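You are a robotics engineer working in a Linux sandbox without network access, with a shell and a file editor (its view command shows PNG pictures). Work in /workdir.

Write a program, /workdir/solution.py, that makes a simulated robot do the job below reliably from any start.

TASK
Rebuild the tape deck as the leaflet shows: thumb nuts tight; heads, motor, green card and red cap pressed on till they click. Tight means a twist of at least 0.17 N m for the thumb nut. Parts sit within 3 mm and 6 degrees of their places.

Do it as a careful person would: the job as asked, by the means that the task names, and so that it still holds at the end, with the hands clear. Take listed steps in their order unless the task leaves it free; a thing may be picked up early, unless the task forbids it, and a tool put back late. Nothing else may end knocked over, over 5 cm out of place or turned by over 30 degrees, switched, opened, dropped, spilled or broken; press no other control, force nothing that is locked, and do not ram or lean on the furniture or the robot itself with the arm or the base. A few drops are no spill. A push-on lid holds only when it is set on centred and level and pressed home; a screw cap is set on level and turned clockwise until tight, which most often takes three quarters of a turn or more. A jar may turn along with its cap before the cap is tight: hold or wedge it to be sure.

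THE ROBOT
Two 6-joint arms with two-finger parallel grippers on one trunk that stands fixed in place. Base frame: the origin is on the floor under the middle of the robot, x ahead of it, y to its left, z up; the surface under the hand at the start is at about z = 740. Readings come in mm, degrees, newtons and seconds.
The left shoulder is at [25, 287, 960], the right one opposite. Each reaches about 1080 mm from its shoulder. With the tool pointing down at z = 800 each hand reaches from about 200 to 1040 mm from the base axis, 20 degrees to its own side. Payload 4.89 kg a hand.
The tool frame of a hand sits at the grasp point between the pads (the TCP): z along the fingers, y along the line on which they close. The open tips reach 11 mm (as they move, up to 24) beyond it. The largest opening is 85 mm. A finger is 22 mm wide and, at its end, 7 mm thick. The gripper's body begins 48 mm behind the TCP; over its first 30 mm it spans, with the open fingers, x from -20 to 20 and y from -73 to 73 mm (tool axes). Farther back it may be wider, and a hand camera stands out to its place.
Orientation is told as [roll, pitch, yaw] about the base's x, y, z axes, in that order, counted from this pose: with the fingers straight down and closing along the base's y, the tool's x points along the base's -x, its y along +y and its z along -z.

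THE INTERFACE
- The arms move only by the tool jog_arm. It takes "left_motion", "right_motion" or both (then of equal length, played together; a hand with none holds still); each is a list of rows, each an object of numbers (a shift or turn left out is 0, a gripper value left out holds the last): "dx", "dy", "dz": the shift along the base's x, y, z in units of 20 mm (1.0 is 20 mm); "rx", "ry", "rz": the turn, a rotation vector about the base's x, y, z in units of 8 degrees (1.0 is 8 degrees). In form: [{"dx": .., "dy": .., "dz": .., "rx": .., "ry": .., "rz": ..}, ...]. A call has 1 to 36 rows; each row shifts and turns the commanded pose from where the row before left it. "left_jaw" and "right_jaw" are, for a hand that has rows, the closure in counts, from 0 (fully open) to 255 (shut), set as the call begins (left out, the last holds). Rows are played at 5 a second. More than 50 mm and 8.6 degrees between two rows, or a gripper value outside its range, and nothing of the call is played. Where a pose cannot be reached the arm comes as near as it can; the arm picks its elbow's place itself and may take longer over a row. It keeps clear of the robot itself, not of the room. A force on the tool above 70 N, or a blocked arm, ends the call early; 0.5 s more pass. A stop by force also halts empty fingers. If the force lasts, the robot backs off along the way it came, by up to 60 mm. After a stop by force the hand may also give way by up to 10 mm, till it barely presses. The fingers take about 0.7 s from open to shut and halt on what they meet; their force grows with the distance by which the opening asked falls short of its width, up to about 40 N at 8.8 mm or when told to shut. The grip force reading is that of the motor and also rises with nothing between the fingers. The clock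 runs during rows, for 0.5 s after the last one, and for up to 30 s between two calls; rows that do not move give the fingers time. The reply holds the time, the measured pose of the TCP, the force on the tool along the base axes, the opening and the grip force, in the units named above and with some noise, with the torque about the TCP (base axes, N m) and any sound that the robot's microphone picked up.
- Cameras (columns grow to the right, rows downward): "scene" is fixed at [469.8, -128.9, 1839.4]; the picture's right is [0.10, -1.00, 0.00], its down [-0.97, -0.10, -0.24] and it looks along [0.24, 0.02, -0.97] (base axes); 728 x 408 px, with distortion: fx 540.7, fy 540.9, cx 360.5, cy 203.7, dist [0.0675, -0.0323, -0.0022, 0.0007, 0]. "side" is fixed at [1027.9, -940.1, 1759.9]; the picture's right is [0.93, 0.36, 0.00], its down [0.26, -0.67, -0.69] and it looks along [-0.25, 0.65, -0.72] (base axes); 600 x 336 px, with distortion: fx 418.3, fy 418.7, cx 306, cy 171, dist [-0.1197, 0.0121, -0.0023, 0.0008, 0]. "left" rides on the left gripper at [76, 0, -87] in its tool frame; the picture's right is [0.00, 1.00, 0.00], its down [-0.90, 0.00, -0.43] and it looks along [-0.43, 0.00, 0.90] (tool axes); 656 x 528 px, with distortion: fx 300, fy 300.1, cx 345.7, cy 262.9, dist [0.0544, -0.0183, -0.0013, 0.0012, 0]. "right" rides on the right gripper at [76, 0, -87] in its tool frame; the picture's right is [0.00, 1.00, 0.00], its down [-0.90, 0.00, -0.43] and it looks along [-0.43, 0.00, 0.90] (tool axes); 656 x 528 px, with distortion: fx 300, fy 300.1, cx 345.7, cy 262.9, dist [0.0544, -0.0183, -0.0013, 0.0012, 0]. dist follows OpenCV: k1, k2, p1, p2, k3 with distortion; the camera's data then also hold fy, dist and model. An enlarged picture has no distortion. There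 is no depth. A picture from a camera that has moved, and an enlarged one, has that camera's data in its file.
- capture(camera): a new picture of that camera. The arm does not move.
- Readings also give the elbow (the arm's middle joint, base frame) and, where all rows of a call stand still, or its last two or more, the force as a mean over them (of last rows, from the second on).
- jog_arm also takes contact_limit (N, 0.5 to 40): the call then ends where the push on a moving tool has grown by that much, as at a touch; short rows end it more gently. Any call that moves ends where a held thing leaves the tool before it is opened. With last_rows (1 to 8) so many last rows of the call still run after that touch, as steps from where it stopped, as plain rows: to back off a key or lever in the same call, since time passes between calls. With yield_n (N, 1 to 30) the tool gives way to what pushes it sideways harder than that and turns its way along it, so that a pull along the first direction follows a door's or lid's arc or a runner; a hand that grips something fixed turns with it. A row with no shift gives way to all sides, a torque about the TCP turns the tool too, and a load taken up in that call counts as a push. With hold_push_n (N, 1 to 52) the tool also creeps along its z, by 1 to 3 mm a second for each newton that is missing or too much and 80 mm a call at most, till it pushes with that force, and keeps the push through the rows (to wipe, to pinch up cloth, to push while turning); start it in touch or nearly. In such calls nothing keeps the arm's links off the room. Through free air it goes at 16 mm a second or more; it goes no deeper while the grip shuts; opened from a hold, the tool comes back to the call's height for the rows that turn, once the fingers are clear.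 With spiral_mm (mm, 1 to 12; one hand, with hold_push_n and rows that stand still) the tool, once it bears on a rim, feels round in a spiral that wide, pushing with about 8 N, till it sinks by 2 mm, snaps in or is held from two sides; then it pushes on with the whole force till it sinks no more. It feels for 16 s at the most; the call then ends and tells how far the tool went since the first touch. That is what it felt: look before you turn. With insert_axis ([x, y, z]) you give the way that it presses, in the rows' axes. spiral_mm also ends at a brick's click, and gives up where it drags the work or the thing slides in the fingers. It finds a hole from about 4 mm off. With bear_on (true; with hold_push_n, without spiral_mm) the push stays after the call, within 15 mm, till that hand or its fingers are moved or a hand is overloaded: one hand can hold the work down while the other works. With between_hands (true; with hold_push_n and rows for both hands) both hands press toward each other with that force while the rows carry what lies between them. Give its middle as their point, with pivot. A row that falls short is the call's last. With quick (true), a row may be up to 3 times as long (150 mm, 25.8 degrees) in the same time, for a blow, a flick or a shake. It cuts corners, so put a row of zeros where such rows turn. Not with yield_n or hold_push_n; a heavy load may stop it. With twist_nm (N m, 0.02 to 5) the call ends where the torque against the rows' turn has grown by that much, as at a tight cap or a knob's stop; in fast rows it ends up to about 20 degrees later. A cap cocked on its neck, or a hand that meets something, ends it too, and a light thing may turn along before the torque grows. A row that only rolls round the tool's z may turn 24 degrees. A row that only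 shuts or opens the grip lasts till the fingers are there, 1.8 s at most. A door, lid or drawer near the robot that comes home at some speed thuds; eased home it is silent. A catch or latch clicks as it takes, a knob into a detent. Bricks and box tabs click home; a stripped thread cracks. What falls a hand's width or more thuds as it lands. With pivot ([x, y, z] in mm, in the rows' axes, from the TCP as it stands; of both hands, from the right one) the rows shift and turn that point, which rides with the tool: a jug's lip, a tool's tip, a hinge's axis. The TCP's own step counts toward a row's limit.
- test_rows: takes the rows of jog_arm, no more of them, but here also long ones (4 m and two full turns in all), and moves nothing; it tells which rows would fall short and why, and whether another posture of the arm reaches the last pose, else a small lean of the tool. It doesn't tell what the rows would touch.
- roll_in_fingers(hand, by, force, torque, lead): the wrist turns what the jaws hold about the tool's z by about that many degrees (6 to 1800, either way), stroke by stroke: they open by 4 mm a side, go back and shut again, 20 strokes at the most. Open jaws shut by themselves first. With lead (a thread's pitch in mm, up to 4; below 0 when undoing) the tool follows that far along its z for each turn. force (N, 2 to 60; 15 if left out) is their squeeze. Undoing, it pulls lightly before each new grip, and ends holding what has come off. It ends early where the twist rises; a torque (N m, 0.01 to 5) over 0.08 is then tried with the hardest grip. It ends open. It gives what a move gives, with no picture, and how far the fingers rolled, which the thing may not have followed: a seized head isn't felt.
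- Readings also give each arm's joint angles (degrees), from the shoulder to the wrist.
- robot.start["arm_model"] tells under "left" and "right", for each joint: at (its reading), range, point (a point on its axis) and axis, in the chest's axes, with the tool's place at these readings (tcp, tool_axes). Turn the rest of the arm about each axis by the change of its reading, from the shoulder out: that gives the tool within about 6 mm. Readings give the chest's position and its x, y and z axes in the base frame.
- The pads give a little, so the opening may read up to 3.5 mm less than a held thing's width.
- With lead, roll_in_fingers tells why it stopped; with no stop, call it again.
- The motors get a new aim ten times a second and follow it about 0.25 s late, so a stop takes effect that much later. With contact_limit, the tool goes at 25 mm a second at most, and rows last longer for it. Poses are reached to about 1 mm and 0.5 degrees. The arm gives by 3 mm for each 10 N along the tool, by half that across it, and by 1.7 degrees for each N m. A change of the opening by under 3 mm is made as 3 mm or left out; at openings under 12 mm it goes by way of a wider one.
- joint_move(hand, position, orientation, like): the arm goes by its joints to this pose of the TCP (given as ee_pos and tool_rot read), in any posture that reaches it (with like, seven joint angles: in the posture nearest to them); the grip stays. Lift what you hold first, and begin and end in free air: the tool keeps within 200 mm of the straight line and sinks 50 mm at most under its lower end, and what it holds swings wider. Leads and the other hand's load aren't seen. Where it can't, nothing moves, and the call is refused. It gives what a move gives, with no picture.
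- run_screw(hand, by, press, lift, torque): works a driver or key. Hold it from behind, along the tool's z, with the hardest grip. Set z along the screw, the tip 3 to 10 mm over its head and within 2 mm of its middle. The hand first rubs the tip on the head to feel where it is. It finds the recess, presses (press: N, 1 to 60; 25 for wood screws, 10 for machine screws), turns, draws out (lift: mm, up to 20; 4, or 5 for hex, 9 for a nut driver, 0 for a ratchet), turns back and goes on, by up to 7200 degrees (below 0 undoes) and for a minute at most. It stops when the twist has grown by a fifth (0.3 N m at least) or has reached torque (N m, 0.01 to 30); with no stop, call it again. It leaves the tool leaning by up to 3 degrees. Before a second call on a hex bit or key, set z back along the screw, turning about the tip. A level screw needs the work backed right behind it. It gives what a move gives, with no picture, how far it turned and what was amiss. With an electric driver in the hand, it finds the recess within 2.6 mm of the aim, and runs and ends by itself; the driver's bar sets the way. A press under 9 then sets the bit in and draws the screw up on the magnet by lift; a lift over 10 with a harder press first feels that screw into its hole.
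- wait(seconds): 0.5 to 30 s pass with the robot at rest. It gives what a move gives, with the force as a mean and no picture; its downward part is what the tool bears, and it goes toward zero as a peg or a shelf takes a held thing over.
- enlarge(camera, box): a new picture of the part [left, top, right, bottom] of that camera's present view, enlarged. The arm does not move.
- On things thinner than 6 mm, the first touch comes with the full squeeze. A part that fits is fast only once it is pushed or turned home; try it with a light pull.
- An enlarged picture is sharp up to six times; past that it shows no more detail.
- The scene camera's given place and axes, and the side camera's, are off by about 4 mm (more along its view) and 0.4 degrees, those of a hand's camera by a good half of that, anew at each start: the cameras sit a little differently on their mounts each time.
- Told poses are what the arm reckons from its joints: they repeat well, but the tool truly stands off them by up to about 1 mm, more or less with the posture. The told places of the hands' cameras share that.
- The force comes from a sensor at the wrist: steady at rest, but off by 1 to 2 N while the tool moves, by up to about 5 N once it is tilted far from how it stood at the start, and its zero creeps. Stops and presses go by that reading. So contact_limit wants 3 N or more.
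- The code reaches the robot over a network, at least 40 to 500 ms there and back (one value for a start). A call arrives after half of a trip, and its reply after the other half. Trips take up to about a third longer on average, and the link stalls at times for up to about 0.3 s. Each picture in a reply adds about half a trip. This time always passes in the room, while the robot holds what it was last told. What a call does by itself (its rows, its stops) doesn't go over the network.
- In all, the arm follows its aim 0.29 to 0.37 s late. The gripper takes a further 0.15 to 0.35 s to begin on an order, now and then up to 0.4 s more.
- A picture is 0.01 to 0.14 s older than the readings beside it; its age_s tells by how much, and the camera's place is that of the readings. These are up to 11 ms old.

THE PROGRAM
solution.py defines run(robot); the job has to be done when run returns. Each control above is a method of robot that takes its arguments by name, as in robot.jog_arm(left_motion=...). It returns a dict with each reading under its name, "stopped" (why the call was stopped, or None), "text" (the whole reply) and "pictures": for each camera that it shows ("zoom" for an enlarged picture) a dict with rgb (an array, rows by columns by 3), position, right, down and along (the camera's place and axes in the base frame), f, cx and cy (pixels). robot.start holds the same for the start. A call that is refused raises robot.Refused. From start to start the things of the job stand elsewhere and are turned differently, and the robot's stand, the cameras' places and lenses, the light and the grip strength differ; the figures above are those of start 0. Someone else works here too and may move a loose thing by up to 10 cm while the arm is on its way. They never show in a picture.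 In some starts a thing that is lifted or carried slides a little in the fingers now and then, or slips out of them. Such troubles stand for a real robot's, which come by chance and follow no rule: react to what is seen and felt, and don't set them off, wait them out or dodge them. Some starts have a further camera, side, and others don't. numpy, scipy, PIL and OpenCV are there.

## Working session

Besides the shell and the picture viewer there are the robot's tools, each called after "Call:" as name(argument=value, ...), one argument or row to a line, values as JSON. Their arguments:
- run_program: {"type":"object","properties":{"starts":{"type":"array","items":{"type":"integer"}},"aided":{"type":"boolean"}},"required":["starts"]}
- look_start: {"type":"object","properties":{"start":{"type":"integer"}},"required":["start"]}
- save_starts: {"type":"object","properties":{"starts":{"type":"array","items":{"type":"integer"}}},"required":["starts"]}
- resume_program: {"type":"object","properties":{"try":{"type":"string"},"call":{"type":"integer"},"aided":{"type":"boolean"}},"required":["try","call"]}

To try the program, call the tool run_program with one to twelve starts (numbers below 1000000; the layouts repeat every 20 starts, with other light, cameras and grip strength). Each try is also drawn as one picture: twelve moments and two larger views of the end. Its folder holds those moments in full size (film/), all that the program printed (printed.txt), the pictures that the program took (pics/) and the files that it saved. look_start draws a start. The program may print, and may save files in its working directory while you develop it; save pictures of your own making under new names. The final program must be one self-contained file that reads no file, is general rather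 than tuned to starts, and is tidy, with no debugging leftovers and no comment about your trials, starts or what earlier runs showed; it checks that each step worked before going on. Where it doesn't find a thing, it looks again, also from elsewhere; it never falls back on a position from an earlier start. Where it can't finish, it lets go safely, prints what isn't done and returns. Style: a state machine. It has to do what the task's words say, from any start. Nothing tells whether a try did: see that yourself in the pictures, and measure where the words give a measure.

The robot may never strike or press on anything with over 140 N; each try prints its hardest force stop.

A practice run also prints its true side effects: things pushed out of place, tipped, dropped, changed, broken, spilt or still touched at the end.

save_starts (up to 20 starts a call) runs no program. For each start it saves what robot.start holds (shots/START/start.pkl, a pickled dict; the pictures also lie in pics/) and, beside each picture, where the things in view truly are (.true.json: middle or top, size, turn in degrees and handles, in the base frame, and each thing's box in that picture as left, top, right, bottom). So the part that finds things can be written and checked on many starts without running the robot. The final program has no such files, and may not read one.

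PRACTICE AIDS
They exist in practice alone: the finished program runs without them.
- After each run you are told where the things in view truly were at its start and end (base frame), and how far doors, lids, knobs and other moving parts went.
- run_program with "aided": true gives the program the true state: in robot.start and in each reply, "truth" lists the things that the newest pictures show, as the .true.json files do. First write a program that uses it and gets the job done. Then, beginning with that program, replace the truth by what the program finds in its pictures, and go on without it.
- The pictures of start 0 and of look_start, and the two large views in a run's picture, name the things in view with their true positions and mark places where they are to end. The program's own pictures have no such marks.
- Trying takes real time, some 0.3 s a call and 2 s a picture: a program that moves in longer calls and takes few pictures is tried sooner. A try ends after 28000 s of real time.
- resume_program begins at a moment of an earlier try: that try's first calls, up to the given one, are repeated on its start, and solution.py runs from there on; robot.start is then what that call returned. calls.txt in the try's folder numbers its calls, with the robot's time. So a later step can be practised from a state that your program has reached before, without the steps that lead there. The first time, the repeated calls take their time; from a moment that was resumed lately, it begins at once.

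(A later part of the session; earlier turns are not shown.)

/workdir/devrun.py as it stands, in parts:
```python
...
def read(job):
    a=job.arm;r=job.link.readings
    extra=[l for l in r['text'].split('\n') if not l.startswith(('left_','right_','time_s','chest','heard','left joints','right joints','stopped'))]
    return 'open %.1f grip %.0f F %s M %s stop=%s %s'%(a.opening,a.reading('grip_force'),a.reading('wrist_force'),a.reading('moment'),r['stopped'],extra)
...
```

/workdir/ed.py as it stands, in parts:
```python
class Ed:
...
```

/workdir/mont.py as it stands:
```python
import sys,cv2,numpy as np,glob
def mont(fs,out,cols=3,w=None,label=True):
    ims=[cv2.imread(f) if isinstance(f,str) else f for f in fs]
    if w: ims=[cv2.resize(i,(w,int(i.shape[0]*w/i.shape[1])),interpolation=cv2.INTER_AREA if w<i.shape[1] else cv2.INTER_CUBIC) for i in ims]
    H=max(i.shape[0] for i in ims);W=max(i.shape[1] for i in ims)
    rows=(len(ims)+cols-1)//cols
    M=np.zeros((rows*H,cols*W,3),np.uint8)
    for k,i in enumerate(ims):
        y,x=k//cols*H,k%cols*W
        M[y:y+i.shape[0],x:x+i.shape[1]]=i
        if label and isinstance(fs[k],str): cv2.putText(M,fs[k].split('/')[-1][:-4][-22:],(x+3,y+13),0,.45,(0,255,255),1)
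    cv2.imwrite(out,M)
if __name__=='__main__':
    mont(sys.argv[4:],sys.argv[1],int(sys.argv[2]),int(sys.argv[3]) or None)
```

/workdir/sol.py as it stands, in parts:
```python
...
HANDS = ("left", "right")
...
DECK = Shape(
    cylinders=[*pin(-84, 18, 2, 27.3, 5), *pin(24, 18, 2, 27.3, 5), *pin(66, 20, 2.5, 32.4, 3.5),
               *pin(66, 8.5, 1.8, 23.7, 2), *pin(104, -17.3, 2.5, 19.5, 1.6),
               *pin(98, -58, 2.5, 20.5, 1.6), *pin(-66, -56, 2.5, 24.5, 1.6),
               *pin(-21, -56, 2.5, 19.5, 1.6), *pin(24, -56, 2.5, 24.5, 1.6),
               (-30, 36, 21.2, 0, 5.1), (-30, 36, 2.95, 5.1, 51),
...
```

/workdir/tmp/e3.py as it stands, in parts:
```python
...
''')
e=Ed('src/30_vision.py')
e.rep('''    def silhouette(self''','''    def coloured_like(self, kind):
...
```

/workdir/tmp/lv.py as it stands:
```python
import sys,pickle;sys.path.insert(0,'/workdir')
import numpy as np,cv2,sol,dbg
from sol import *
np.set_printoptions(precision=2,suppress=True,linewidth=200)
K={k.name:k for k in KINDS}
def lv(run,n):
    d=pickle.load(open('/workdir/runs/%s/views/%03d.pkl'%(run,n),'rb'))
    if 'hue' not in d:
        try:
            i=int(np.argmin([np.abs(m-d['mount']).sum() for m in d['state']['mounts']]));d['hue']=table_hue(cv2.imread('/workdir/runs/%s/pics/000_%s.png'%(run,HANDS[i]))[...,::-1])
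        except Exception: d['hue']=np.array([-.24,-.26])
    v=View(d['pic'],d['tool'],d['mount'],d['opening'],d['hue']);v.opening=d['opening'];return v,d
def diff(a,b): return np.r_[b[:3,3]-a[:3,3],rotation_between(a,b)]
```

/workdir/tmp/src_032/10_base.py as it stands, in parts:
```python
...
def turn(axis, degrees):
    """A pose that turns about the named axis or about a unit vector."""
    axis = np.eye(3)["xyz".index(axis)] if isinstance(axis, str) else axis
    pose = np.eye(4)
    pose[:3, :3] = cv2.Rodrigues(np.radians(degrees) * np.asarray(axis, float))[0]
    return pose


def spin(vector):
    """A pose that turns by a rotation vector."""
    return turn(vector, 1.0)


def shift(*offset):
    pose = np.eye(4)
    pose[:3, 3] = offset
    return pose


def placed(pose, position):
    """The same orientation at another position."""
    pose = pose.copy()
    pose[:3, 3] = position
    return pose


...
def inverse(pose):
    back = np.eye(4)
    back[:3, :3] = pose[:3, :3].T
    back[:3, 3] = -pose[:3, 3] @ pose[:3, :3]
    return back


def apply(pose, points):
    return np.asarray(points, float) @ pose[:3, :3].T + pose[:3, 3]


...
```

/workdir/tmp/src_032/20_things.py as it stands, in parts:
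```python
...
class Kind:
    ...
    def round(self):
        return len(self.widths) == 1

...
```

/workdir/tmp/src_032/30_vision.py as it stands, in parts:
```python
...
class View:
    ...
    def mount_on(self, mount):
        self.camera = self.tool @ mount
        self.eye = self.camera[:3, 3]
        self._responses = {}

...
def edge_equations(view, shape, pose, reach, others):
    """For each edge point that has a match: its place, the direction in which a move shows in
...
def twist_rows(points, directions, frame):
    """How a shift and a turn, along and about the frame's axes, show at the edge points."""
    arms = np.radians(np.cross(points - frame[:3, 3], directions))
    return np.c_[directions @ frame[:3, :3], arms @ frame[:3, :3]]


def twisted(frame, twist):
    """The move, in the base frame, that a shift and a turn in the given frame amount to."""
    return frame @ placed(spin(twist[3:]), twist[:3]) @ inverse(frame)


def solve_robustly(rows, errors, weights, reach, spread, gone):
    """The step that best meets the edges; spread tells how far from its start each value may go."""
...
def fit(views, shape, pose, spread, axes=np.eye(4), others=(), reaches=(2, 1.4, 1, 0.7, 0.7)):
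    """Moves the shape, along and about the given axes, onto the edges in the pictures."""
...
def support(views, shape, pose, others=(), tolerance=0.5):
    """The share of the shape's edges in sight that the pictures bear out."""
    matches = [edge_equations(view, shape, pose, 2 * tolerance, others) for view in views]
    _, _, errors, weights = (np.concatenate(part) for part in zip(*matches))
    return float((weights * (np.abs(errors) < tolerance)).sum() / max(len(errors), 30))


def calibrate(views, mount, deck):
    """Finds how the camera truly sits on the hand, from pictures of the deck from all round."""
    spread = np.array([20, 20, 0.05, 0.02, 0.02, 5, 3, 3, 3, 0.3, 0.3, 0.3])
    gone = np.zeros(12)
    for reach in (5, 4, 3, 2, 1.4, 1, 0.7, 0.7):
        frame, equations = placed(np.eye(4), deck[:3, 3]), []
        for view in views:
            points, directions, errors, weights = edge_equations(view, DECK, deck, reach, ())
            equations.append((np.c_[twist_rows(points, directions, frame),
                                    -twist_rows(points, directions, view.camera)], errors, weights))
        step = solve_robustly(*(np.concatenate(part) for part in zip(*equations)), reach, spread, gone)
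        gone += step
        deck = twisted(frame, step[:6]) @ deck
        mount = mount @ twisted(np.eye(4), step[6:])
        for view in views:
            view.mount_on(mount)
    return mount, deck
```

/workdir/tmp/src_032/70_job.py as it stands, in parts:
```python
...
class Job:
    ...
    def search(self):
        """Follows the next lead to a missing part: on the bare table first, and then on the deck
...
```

```bash
cd /workdir && python mont.py tmp/m.png 3 520 runs/033_start104/dbg/00[1-6]_*.jpg; grep -h "mount " runs/0{19,2,3}*/log.txt | cut -c1-150 | awk '{print}' | sed 's/deck.*support/sup/' | head -80
```

```text
  mount right [-0.31  0.08  0.5  -0.16 -0.01 -0.24] sup [0.77 0.79 0.79 0.78 0.75]
  mount left [-0.58 -1.13  0.78  0.21 -0.03 -0.11] sup [0.77 0.85 0.85 0.82 0.78]
   nipped off [-0.6   0.1   0.3   0.04  1.3  10.33] open 23.9 grip 41 F [1.6, 0.6, -0.8] M [-0.12, 0.24, -0.13] stop=stopped in row 3 (right hand): th
   nipped off [-0.85  0.12 -0.37 -1.2  -0.16 -4.76] open 23.9 grip 41 F [2.8, 1.7, -1.1] M [-0.29, 0.42, -0.09] stop=stopped in row 7 (right hand): th
   nipped off [ 0.37  0.84  0.3  -0.49  1.15  0.3 ] open 23.9 grip 40 F [2.6, 1.2, -0.8] M [-0.16, 0.4, -0.17] stop=stopped in row 3 (right hand): the
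  mount right [ 0.2  -1.8  -2.82 -0.08  0.01 -0.02] sup [0.83 0.79 0.82 0.77 0.83]
  mount left [ 1.66  1.14  0.89  0.15 -0.01  0.14] sup [0.74 0.75 0.82 0.73 0.74]
   nipped off [-0.64  0.45 -0.42 -0.96 -0.85  9.92] open 24.1 grip 41 F [0.0, -0.8, -0.5] M [0.06, 0.01, -0.22] stop=stopped in row 3 (right hand): th
   nipped off [-1.78  1.07  1.72  0.42  0.19 10.23] open 24.1 grip 40 F [-0.9, 0.4, -0.2] M [-0.25, -0.14, -0.22] stop=stopped in row 3 (left hand): t
   nipped off [-1.22 -0.56  3.09  0.48  0.08 12.64] open 24.1 grip 41 F [0.5, -0.2, -0.4] M [0.02, 0.09, -0.26] stop=stopped in row 3 (right hand): th
  mount right [-2.09  1.81  1.82  0.38  0.07 -0.06] sup [0.78 0.76 0.76 0.76 0.78]
  mount left [ 1.43 -0.16  0.41 -0.2  -0.14 -0.11] sup [0.79 0.7  0.82 0.76 0.81]
   nipped off [-0.29 -0.33 -0.86  0.82  1.4  65.55] open 23.9 grip 40 F [-0.8, 0.3, 0.8] M [-0.11, 0.11, -0.19] stop=stopped in row 3 (right hand): th
  mount right [ 0.94 -0.01 -0.4   0.09  0.11 -0.18] sup [0.75 0.78 0.73 0.71 0.75]
  mount left [-1.75 -0.31  2.27 -0.13 -0.15 -0.06] sup [0.84 0.8  0.8  0.76 0.86]
   nipped off [ 0.78  0.62 -0.84  0.42  0.52 55.41] open 24.0 grip 33 F [0.0, -0.6, -0.7] M [0.14, -0.01, -0.19] stop=stopped in row 3 (left hand): th
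   nipped off [-0.48  0.55 -0.69 -0.89 -0.51  3.33] open 24.0 grip 33 F [0.3, -0.1, 0.3] M [0.04, 0.05, -0.18] stop=stopped in row 5 (left hand): the 
   nipped off [  0.38  -0.45   0.5    0.51   0.53 -10.22] open 24.0 grip 33 F [0.4, -0.3, -0.6] M [0.1, 0.09, -0.16] stop=stopped in row 7 (right hand
  mount right [-0.66 -0.12  2.35  0.11 -0.09 -0.02] sup [0.87 0.8  0.79 0.73 0.8 ]
  mount left [-0.01 -0.15 -3.07 -0.09 -0.04  0.  ] sup [0.82 0.74 0.8  0.8  0.83]
   nipped off [-0.03  0.81  1.31 -1.01 -0.98  1.11] open 24.0 grip 32 F [0.3, -1.2, -0.1] M [0.21, 0.01, -0.18] stop=stopped in row 4 (left hand): the
   nipped off [-0.59  0.23 -0.1  -0.24  1.6  60.38] open 24.0 grip 32 F [0.9, 0.9, 0.2] M [-0.13, 0.18, -0.13] stop=stopped in row 3 (right hand): the
   nipped off [-0.69 -0.14 -0.99 -0.1  -0.48 43.34] open 24.0 grip 32 F [1.2, 1.0, -1.0] M [-0.14, 0.17, -0.2] stop=stopped in row 7 (right hand): the
  mount right [-1.22 -0.65 -1.4  -0.12  0.05  0.12] sup [0.63 0.59 0.68 0.56 0.7 ]
  mount left [-0.71  0.59 -1.24 -0.06  0.18 -0.  ] sup [0.73 0.68 0.75 0.67 0.8 ]
   nipped off [-0.53 -0.12 -0.75  0.27  0.46 22.43] open 24.0 grip 42 F [0.2, 0.0, 0.7] M [0.02, 0.04, -0.22] stop=stopped in row 7 (right hand): the 
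   nipped off [-1.35  1.02 -0.41 -0.69 -0.61 12.4 ] open 24.0 grip 43 F [0.4, -0.2, 0.1] M [0.11, -0.06, -0.16] stop=stopped in row 3 (right hand): th
   nipped off [ 0.4   0.17  0.22  0.14 -1.52  2.31] open 24.0 grip 43 F [0.3, -0.7, 0.9] M [0.23, 0.07, -0.17] stop=stopped in row 5 (right hand): the
  mount right [ 0.18  0.65 -2.21 -0.09 -0.3  -0.05] sup [0.79 0.8  0.72 0.79 0.78]
  mount left [-1.99  2.21  3.97  0.15 -0.06  0.03] sup [0.81 0.8  0.73 0.72 0.8 ]
   nipped off [ 0.04  0.71  3.17 -0.57 -0.5   2.86] open 24.1 grip 32 F [-0.1, 0.3, 0.4] M [-0.07, -0.06, -0.16] stop=stopped in row 5 (right hand): t
   nipped off [-0.88  0.58  1.58 -0.26 -1.39 36.3 ] open 24.1 grip 32 F [0.0, 0.0, 0.7] M [-0.04, -0.04, -0.16] stop=stopped in row 9 (right hand): th
   nipped off [ 0.55  0.22  0.48 -0.3  -0.41  7.29] open 24.1 grip 32 F [0.1, 0.0, 0.0] M [0.05, 0.02, -0.21] stop=stopped in row 3 (left hand): the t
  mount right [-1.08 -0.21 -0.98  0.32 -0.17 -0.04] sup [0.75 0.78 0.79 0.77 0.77]
  mount left [ 1.23  0.66  1.48  0.08 -0.1  -0.01] sup [0.77 0.76 0.76 0.8  0.8 ]
   nipped off [ 0.05  0.19 -0.9   0.3   0.28 -1.79] open 24.0 grip 39 F [1.1, -1.1, 0.2] M [0.24, 0.24, -0.18] stop=stopped in row 5 (right hand): the
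   nipped off [ 0.3   0.8  -0.43 -0.26 -0.25  6.53] open 24.0 grip 39 F [-0.8, 0.9, 0.2] M [-0.02, -0.23, -0.21] stop=stopped in row 3 (left hand): th
   nipped off [-0.75  0.93 -0.3  -0.28 -0.35  8.4 ] open 24.0 grip 38 F [-1.7, 1.6, 0.9] M [-0.15, -0.16, -0.22] stop=stopped in row 3 (left hand): th
  mount right [ 3.68 -1.35 -2.02  0.02  0.02  0.07] sup [0.84 0.78 0.79 0.72 0.81]
  mount left [-1.67  1.16  2.36  0.1   0.02  0.14] sup [0.73 0.72 0.79 0.79 0.82]
   nipped off [-0.44  0.37 -0.63 -0.67  0.27  3.56] open 24.0 grip 44 F [0.1, 0.0, -0.1] M [0.09, 0.09, -0.22] stop=stopped in row 5 (right hand): the
   nipped off [-0.64  0.52  1.4   0.06  0.9   4.74] open 24.0 grip 44 F [0.7, 1.3, 0.6] M [-0.15, 0.07, -0.2] stop=stopped in row 3 (left hand): the t
   nipped off [-0.69 -0.76  0.66  0.21  0.84  6.99] open 24.0 grip 43 F [0.6, -0.3, 0.1] M [0.01, 0.09, -0.23] stop=stopped in row 3 (right hand): the
  mount right [-3.   -0.5   0.28 -0.24  0.03 -0.11] sup [0.81 0.8  0.77 0.75 0.68]
  mount left [ 2.35  0.4   0.58 -0.02  0.05  0.21] sup [0.76 0.71 0.78 0.76 0.77]
   nipped off [ -0.89   0.08   2.48   0.13  -0.69 -12.66] open 24.0 grip 38 F [0.0, -0.3, 0.4] M [-0.01, 0.04, -0.18] stop=stopped in row 5 (right han
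  mount right [-1.14 -0.21  1.34  0.22  0.34 -0.  ] sup [0.75 0.73 0.81 0.71 0.8 ]
  mount left [ 1.17  1.71 -1.04  0.03  0.24 -0.04] sup [0.67 0.57 0.71 0.64 0.69]
   nipped off [-1.47 -0.48  1.5   0.42 -0.69 -5.51] open 24.0 grip 36 F [-0.3, 1.4, 0.7] M [-0.2, -0.05, -0.17] stop=stopped in row 3 (right hand): th
   nipped off [ -0.93   0.21   1.81   0.45   0.67 -16.23] open 24.0 grip 36 F [0.2, 0.1, 0.3] M [0.0, 0.02, -0.15] stop=stopped in row 11 (left hand):
   nipped off [ -0.57   0.04   2.41  -0.14  -0.81 -13.95] open 24.0 grip 36 F [-0.4, 1.8, 0.0] M [-0.22, 0.0, -0.17] stop=stopped in row 4 (right hand
  mount right [-3.44 -1.18  1.56 -0.25 -0.26 -0.08] sup [0.77 0.7  0.73 0.61 0.78]
  mount left [ 1.14 -3.72 -3.88  0.01 -0.02  0.1 ] sup [0.81 0.79 0.8  0.71 0.81]
   nipped off [-0.32  0.3  -0.23  0.19 -0.74 11.29] open 24.1 grip 44 F [0.1, 1.0, -0.2] M [-0.13, 0.02, -0.24] stop=stopped in row 3 (left hand): the
  mount right [-0.4   1.38 -1.11  0.   -0.29 -0.01] sup [0.74 0.69 0.75 0.61 0.62]
  mount left [-0.56  0.48 -2.05 -0.06 -0.44  0.05] sup [0.77 0.77 0.8  0.8  0.84]
   nipped off [-1.55 -0.58 -0.84 -0.6   0.83 -7.98] open 23.9 grip 37 F [0.4, 0.6, 0.3] M [-0.04, 0.07, -0.2] stop=stopped in row 3 (right hand): the 
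   nipped off [-0.73  0.24  0.12 -0.28 -0.71  7.39] open 23.9 grip 37 F [0.8, 1.7, -2.0] M [-0.16, 0.09, -0.13] stop=stopped in row 3 (left hand): the
   nipped off [-0.92 -0.07 -0.59 -0.07 -1.36  1.9 ] open 23.9 grip 37 F [0.3, -0.9, -0.2] M [0.15, 0.06, -0.21] stop=stopped in row 4 (right hand): th
  mount right [-0.96  1.65  1.62  0.01 -0.08 -0.08] sup [0.82 0.78 0.8  0.71 0.79]
  mount left [ 1.01  2.13 -2.12 -0.45 -0.06 -0.03] sup [0.75 0.76 0.8  0.73 0.79]
   nipped off [-0.15 -0.16 -0.42  0.66  0.89 -4.83] open 24.0 grip 41 F [0.4, 0.0, -0.3] M [0.05, 0.06, -0.21] stop=stopped in row 7 (left hand): the 
   nipped off [ 0.13  0.19 -0.36 -0.02 -0.36 -0.24] open 24.0 grip 41 F [-0.2, 0.1, 0.5] M [-0.03, -0.02, -0.19] stop=stopped in row 7 (right hand): t
  mount right [-0.96 -1.49  1.38 -0.05 -0.03 -0.01] sup [0.75 0.69 0.8  0.72 0.69]
  mount left [-2.19 -2.15  6.61 -0.02  0.13 -0.29] sup [0.72 0.58 0.71 0.65 0.7 ]
   nipped off [-0.11  0.09 -1.6   0.73 -1.12 44.29] open 24.1 grip 39 F [0.0, 0.1, 0.3] M [-0.05, 0.03, -0.16] stop=stopped in row 4 (right hand): the
   nipped off [ -0.65   0.25   0.45   0.35   0.94 -11.77] open 24.1 grip 39 F [-0.1, 0.3, -1.1] M [-0.01, -0.05, -0.17] stop=stopped in row 5 (left ha
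   nipped off [-0.47  0.02  3.34  0.02 -0.23 62.57] open 24.1 grip 39 F [0.1, 0.4, -0.4] M [-0.02, 0.03, -0.15] stop=stopped in row 3 (right hand): th
  mount right [-0.55 -0.35  1.   -0.03  0.06 -0.07] sup [0.85 0.77 0.81 0.75 0.77]
  mount left [-2.13  0.34  3.97  0.17  0.3  -0.35] sup [0.8  0.8  0.84 0.69 0.77]
   nipped off [-1.15 -0.08 -1.08 -0.17 -0.23 -5.09] open 23.9 grip 32 F [-0.2, 0.2, 0.4] M [0.15, -0.02, -0.17] stop=stopped in row 4 (right hand): th
   nipped off [-1.75  0.72  2.54  0.13 -0.75 10.71] open 24.4 grip 32 F [0.7, 0.8, 0.1] M [-0.12, 0.12, -0.25] stop=stopped in row 3 (left hand): the 
   nipped off [-0.25 -0.45  1.81  0.41 -0.01  3.87] open 24.4 grip 32 F [-0.4, 0.9, 0.9] M [0.06, -0.12, -0.15] stop=stopped in row 5 (right hand): th
  mount right [ 0.03 -6.22 -2.   -1.52  0.65  0.21] sup [0.56 0.21 0.25 0.54 0.15]
  mount left [-0.6   0.64  5.88 -0.07 -0.54  0.17] sup [0.77 0.79 0.8  0.79 0.79]
   nipped off [-2.37  0.49  1.86 -0.08 -0.22 54.39] open 24.0 grip 29 F [0.8, 0.1, -0.5] M [-0.01, 0.12, -0.17] stop=stopped in row 3 (right hand): th
   nipped off [ 0.31  0.42  3.91 -0.58 -0.07  9.01] open 24.0 grip 28 F [-0.1, -0.9, 0.4] M [0.11, -0.05, -0.21] stop=stopped in row 3 (left hand): th
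   nipped off [ -1.17   0.64   2.45   0.05  -1.32 -17.05] open 24.0 grip 29 F [-0.4, -0.1, 0.9] M [0.02, 0.04, -0.17] stop=stopped in row 8 (right han
  mount right [ 1.44  0.83 -0.4   0.16 -0.1   0.05] sup [0.84 0.81 0.81 0.75 0.79]
  mount left [-3.78 -1.8   0.92 -0.06 -0.13  0.03] sup [0.78 0.8  0.8  0.78 0.81]
```

View /workdir/tmp/m.png

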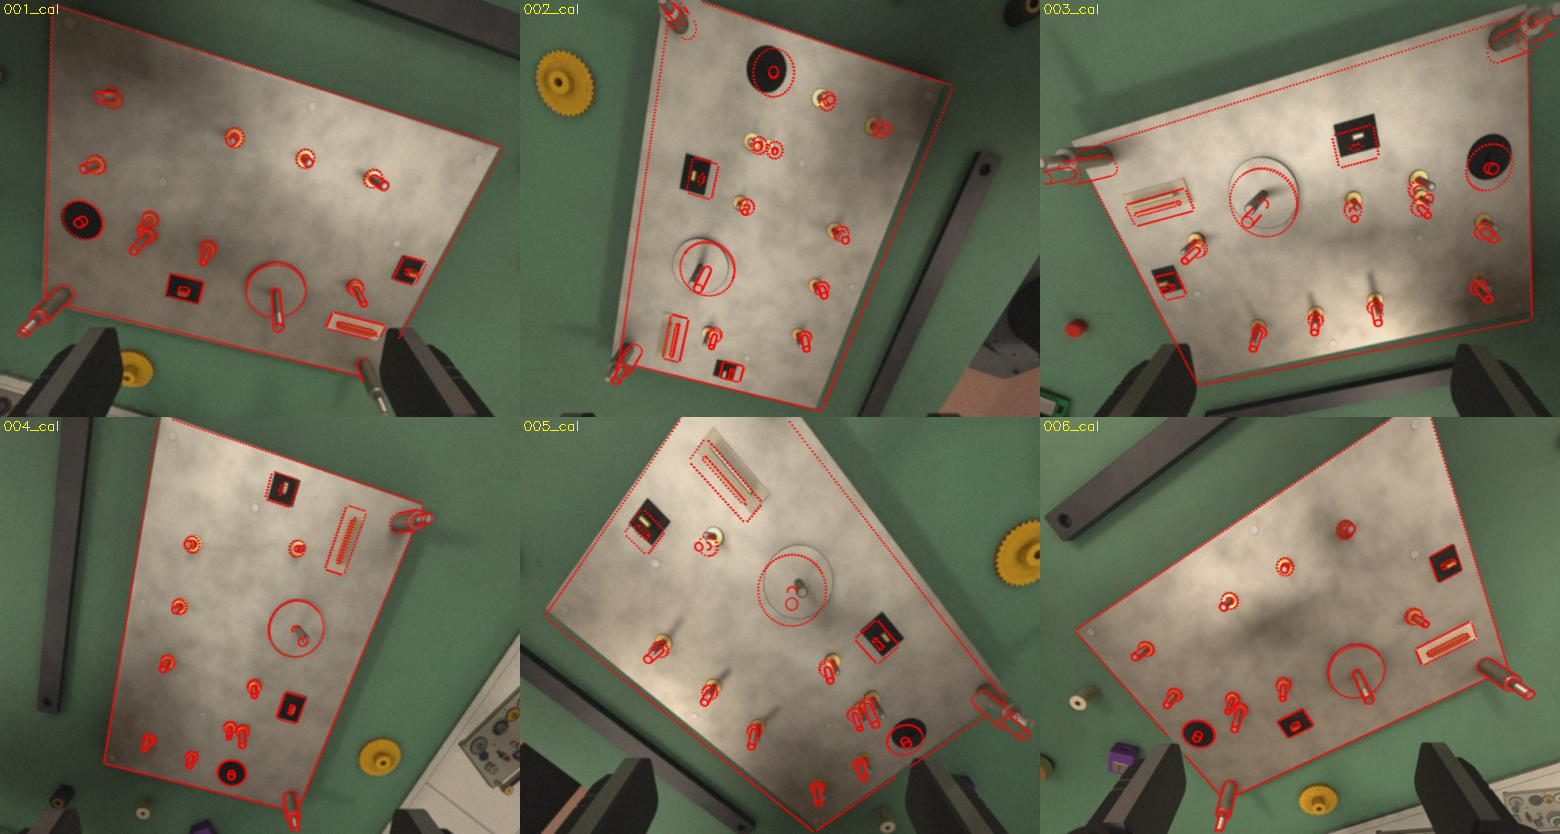

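```bash
cd /workdir && grep -E "^  mount " runs/0{19,2,3}*/log.txt | python -c "
import sys,re,numpy as np
M=[]
for l in sys.stdin:
    s=np.array(re.search(r'support \[(.*?)\]',l)[1].split(),float);m=np.array(re.search(r'mount \w+ \[(.*?)\]',l)[1].split(),float)
    if s.min()<.58: print(l[5:17],l.split()[2],m,s)
    else: M.append(m)
print(len(M),np.std(M,0),np.abs(M).max(0))"
python - <<'EOF'
from ed import Ed
e=Ed('src/30_vision.py')
t=open('src/30_vision.py').read()
i=t.index('def calibrate(')
t=t[:i]+'''def locate_deck(view, deck):
    """The deck's pose as this one view shows it, if that is within some 15 mm of the given one."""
    poses = [fit([view], DECK, shift(x, y, 0) @ deck, (20, 20, 3, 1e-4, 1e-4, 2), reaches=(5, 3, 2, 1.4))
             for x, y in product((-9, 0, 9), repeat=2)]
    return max(poses, key=lambda pose: support([view], DECK, pose, tolerance=1.0))


def calibrate(views, mount, deck):
    """Finds how the camera truly sits on the hand, from pictures of the deck from all round. At
    first the edges are sought where each view by itself shows the deck."""
    spread = np.array([20, 20, 0.05, 0.02, 0.02, 5, 3, 3, 3, 0.3, 0.3, 0.3])
    gone, shown = np.zeros(12), [inverse(view.camera) @ locate_deck(view, deck) for view in views]
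    for reach in (8, 3, 2, 1.4, 1, 0.7, 0.7):
        frame, equations = placed(np.eye(4), deck[:3, 3]), []
        for view, local in zip(views, shown):
            pose = view.camera @ local if reach > 2 else deck
            points, directions, errors, weights = edge_equations(view, DECK, pose, min(reach, 2), ())
            errors = errors + ((points - apply(deck @ inverse(pose), points)) * directions).sum(1)
            equations.append((np.c_[twist_rows(points, directions, frame),
                                    -twist_rows(points, directions, view.camera)], errors, weights))
        step = solve_robustly(*(np.concatenate(part) for part in zip(*equations)), reach, spread, gone)
        gone += step
        deck = twisted(frame, step[:6]) @ deck
        mount = mount @ twisted(np.eye(4), step[6:])
        for view in views:
            view.mount_on(mount)
    return mount, deck
'''
open('src/30_vision.py','w').write(t)
EOF
sh build.sh
cat > tmp/t_cal.py <<'EOF'
import sys,glob,time;sys.path[:0]=['/workdir','/workdir/tmp']
from lv import *
nom=np.eye(4);q=np.radians(25.47);nom[:3,:3]=np.array([[0,1,0],[-np.cos(q),0,-np.sin(q)],[-np.sin(q),0,np.cos(q)]]).T;nom[:3,3]=[76,0,-87]
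rng=np.random.default_rng(1)
for run in sorted(r.split('/')[-1] for p in sys.argv[1:] for r in glob.glob('/workdir/runs/'+p+'*')):
    try: L=[lv(run,n) for n in range(1,11)]
    except Exception as e: continue
    for arm in HANDS:
        S=[(v,d) for v,d in L if d.get('what')=='cal' and d['arm']==arm]
        if not S: continue
        vs=[v for v,d in S];m0,d0=S[0][1]['mount'],S[0][1]['deck'];out=[]
        for k in range(2):
            m=nom if k==0 else m0@placed(spin(rng.normal(0,.4,3)),rng.normal(0,3,3))
            deck=shift(*rng.normal(0,4,2),0)@d0@turn('z',rng.normal(0,.6))
            for v in vs: v.mount_on(m)
            t=time.process_time();m,deck=calibrate(vs,m,deck);t=time.process_time()-t
            out.append('%.1f/%.2f sup %.2f'%(np.abs(diff(m0,m)[:3]).max(),np.abs(diff(m0,m)[3:]).max(),min(support([v],DECK,deck) for v in vs)))
        print(run,arm,len(vs),out,'%.1fs'%t,flush=True)
EOF
(python tmp/t_cal.py 033 027 028 > tmp/o1.txt &  python tmp/t_cal.py 020 031 030 > tmp/o2.txt; wait); cat tmp/o1.txt tmp/o2.txt
```

```text
019_start46/ right [-1.22 -0.65 -1.4  -0.12  0.05  0.12] [0.63 0.59 0.68 0.56 0.7 ]
020_start50/ left [ 1.17  1.71 -1.04  0.03  0.24 -0.04] [0.67 0.57 0.71 0.64 0.69]
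027_start56/ right [ 0.03 -6.22 -2.   -1.52  0.65  0.21] [0.56 0.21 0.25 0.54 0.15]
033_start104 right [ 0.95  7.54  4.41  1.45 -0.78 -0.13] [0.46 0.17 0.19 0.4  0.08]
033_start80/ right [ 2.5  -2.96  0.79 -0.26 -0.87  0.01] [0.72 0.64 0.19 0.37 0.32]
85 [1.7068134  1.34802305 2.59527816 0.15746829 0.15386796 0.12728933] [5.02 3.77 6.61 0.45 0.54 0.48]
027_start54 left 5 ['0.0/0.02 sup 0.58', '0.1/0.04 sup 0.58'] 2.3s
027_start54 right 5 ['0.1/0.06 sup 0.69', '0.2/0.11 sup 0.69'] 2.3s
027_start55 left 5 ['0.0/0.00 sup 0.69', '0.1/0.07 sup 0.69'] 2.3s
027_start55 right 5 ['0.0/0.03 sup 0.75', '0.1/0.13 sup 0.75'] 2.2s
027_start56 left 5 ['0.2/0.12 sup 0.77', '0.3/0.23 sup 0.78'] 2.3s
027_start56 right 5 ['5.1/1.10 sup 0.66', '4.9/1.07 sup 0.68'] 2.3s
027_start57 left 5 ['0.1/0.04 sup 0.78', '0.6/0.50 sup 0.77'] 2.2s
027_start57 right 5 ['0.0/0.02 sup 0.75', '0.2/0.17 sup 0.75'] 2.2s
027_start58 left 5 ['0.0/0.02 sup 0.75', '0.5/0.35 sup 0.75'] 2.2s
027_start58 right 5 ['0.1/0.09 sup 0.72', '0.5/0.38 sup 0.72'] 2.2s
027_start59 left 5 ['0.1/0.06 sup 0.63', '1.2/0.81 sup 0.64'] 2.2s
027_start59 right 5 ['0.2/0.13 sup 0.70', '0.4/0.31 sup 0.70'] 2.3s
027_start60 left 5 ['0.1/0.08 sup 0.67', '0.6/0.48 sup 0.67'] 2.3s
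027_start60 right 5 ['0.0/0.04 sup 0.76', '0.3/0.24 sup 0.76'] 2.2s
027_start61 left 5 ['0.0/0.02 sup 0.74', '0.1/0.05 sup 0.73'] 2.2s
027_start61 right 5 ['0.1/0.10 sup 0.76', '0.7/0.53 sup 0.76'] 2.2s
028_start62 left 5 ['0.1/0.04 sup 0.75', '0.2/0.15 sup 0.75'] 2.2s
028_start62 right 5 ['0.0/0.02 sup 0.72', '0.1/0.02 sup 0.71'] 2.2s
028_start63 left 5 ['0.1/0.09 sup 0.74', '0.4/0.32 sup 0.74'] 2.2s
028_start63 right 5 ['0.0/0.01 sup 0.72', '0.1/0.09 sup 0.72'] 2.2s
028_start64 left 5 ['0.0/0.01 sup 0.76', '0.8/0.59 sup 0.75'] 2.2s
028_start64 right 5 ['0.0/0.03 sup 0.77', '0.2/0.19 sup 0.76'] 2.2s
028_start65 left 5 ['0.1/0.05 sup 0.64', '0.8/0.51 sup 0.64'] 2.2s
028_start65 right 5 ['0.0/0.05 sup 0.76', '0.4/0.32 sup 0.76'] 2.1s
028_start66 left 5 ['0.0/0.02 sup 0.78', '0.3/0.21 sup 0.78'] 2.2s
028_start66 right 5 ['0.0/0.01 sup 0.72', '0.0/0.03 sup 0.72'] 2.2s
028_start67 left 5 ['0.1/0.09 sup 0.77', '0.3/0.24 sup 0.77'] 2.1s
028_start67 right 5 ['0.1/0.10 sup 0.78', '0.6/0.45 sup 0.78'] 1.9s
033_start104 left 5 ['0.0/0.01 sup 0.65', '0.4/0.32 sup 0.65'] 2.1s
033_start104 right 5 ['7.2/1.56 sup 0.68', '7.1/1.54 sup 0.68'] 2.1s
033_start77 left 5 ['0.1/0.04 sup 0.78', '0.6/0.45 sup 0.78'] 2.1s
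033_start77 right 5 ['0.0/0.03 sup 0.72', '0.4/0.30 sup 0.73'] 2.1s
033_start78 left 5 ['0.1/0.06 sup 0.79', '0.5/0.33 sup 0.79'] 2.1s
033_start78 right 5 ['0.0/0.00 sup 0.77', '0.1/0.09 sup 0.77'] 2.1s
033_start79 left 5 ['0.1/0.05 sup 0.75', '0.2/0.10 sup 0.75'] 2.0s
033_start79 right 5 ['0.1/0.05 sup 0.71', '0.1/0.08 sup 0.71'] 2.0s
033_start80 left 5 ['0.1/0.04 sup 0.78', '0.1/0.08 sup 0.78'] 2.0s
033_start80 right 5 ['4.5/0.76 sup 0.79', '4.4/0.74 sup 0.79'] 1.9s
020_start45 left 5 ['0.1/0.04 sup 0.72', '0.0/0.01 sup 0.72'] 2.3s
020_start45 right 5 ['0.0/0.01 sup 0.73', '0.3/0.19 sup 0.73'] 2.3s
020_start47 left 5 ['0.1/0.04 sup 0.76', '0.1/0.07 sup 0.76'] 2.3s
020_start47 right 5 ['0.1/0.05 sup 0.75', '0.1/0.12 sup 0.75'] 2.3s
020_start48 left 5 ['0.0/0.01 sup 0.73', '0.1/0.11 sup 0.72'] 2.3s
020_start48 right 5 ['0.0/0.01 sup 0.73', '0.2/0.14 sup 0.73'] 2.2s
020_start49 left 5 ['0.0/0.01 sup 0.71', '0.1/0.07 sup 0.70'] 2.2s
020_start49 right 5 ['0.1/0.07 sup 0.69', '0.1/0.08 sup 0.69'] 2.2s
020_start50 left 5 ['0.1/0.08 sup 0.58', '0.6/0.47 sup 0.57'] 2.2s
020_start50 right 5 ['0.0/0.02 sup 0.71', '0.5/0.35 sup 0.71'] 2.2s
020_start51 left 5 ['0.0/0.02 sup 0.71', '1.1/0.76 sup 0.71'] 2.2s
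020_start51 right 5 ['0.0/0.02 sup 0.61', '0.5/0.40 sup 0.62'] 2.3s
020_start52 left 5 ['0.0/0.00 sup 0.76', '0.5/0.36 sup 0.76'] 2.2s
020_start52 right 5 ['0.0/0.03 sup 0.61', '0.3/0.23 sup 0.61'] 2.2s
020_start53 left 5 ['0.1/0.04 sup 0.73', '0.0/0.03 sup 0.73'] 2.1s
020_start53 right 5 ['0.0/0.03 sup 0.71', '0.8/0.61 sup 0.71'] 2.2s
030_start68 left 5 ['0.0/0.04 sup 0.72', '0.2/0.12 sup 0.73'] 2.2s
030_start68 right 5 ['0.1/0.05 sup 0.71', '0.1/0.08 sup 0.71'] 2.2s
030_start69 left 5 ['0.0/0.02 sup 0.71', '0.3/0.25 sup 0.71'] 2.2s
030_start69 right 5 ['0.1/0.07 sup 0.77', '0.8/0.59 sup 0.76'] 2.2s
030_start70 left 5 ['0.1/0.09 sup 0.62', '0.8/0.56 sup 0.62'] 2.2s
030_start70 right 5 ['0.1/0.07 sup 0.64', '0.3/0.19 sup 0.64'] 2.2s
031_start71 left 5 ['0.1/0.06 sup 0.71', '0.7/0.50 sup 0.72'] 2.2s
031_start71 right 5 ['0.1/0.08 sup 0.73', '0.4/0.32 sup 0.73'] 2.2s
031_start72 left 5 ['0.0/0.01 sup 0.78', '0.3/0.20 sup 0.78'] 2.1s
031_start72 right 5 ['0.0/0.01 sup 0.72', '0.1/0.04 sup 0.72'] 2.2s
031_start73 left 5 ['0.1/0.05 sup 0.77', '0.2/0.14 sup 0.77'] 2.1s
031_start73 right 5 ['0.1/0.07 sup 0.78', '0.6/0.47 sup 0.78'] 2.0s
031_start74 left 5 ['0.0/0.00 sup 0.69', '0.1/0.07 sup 0.69'] 2.0s
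031_start74 right 5 ['0.0/0.01 sup 0.72', '0.1/0.09 sup 0.72'] 2.1s
031_start75 left 5 ['0.0/0.01 sup 0.71', '0.0/0.03 sup 0.71'] 2.1s
031_start75 right 5 ['0.0/0.00 sup 0.73', '0.2/0.17 sup 0.72'] 2.1s
031_start76 left 5 ['0.1/0.06 sup 0.75', '0.5/0.36 sup 0.75'] 2.1s
031_start76 right 5 ['0.1/0.06 sup 0.68', '0.1/0.05 sup 0.68'] 2.0s
```

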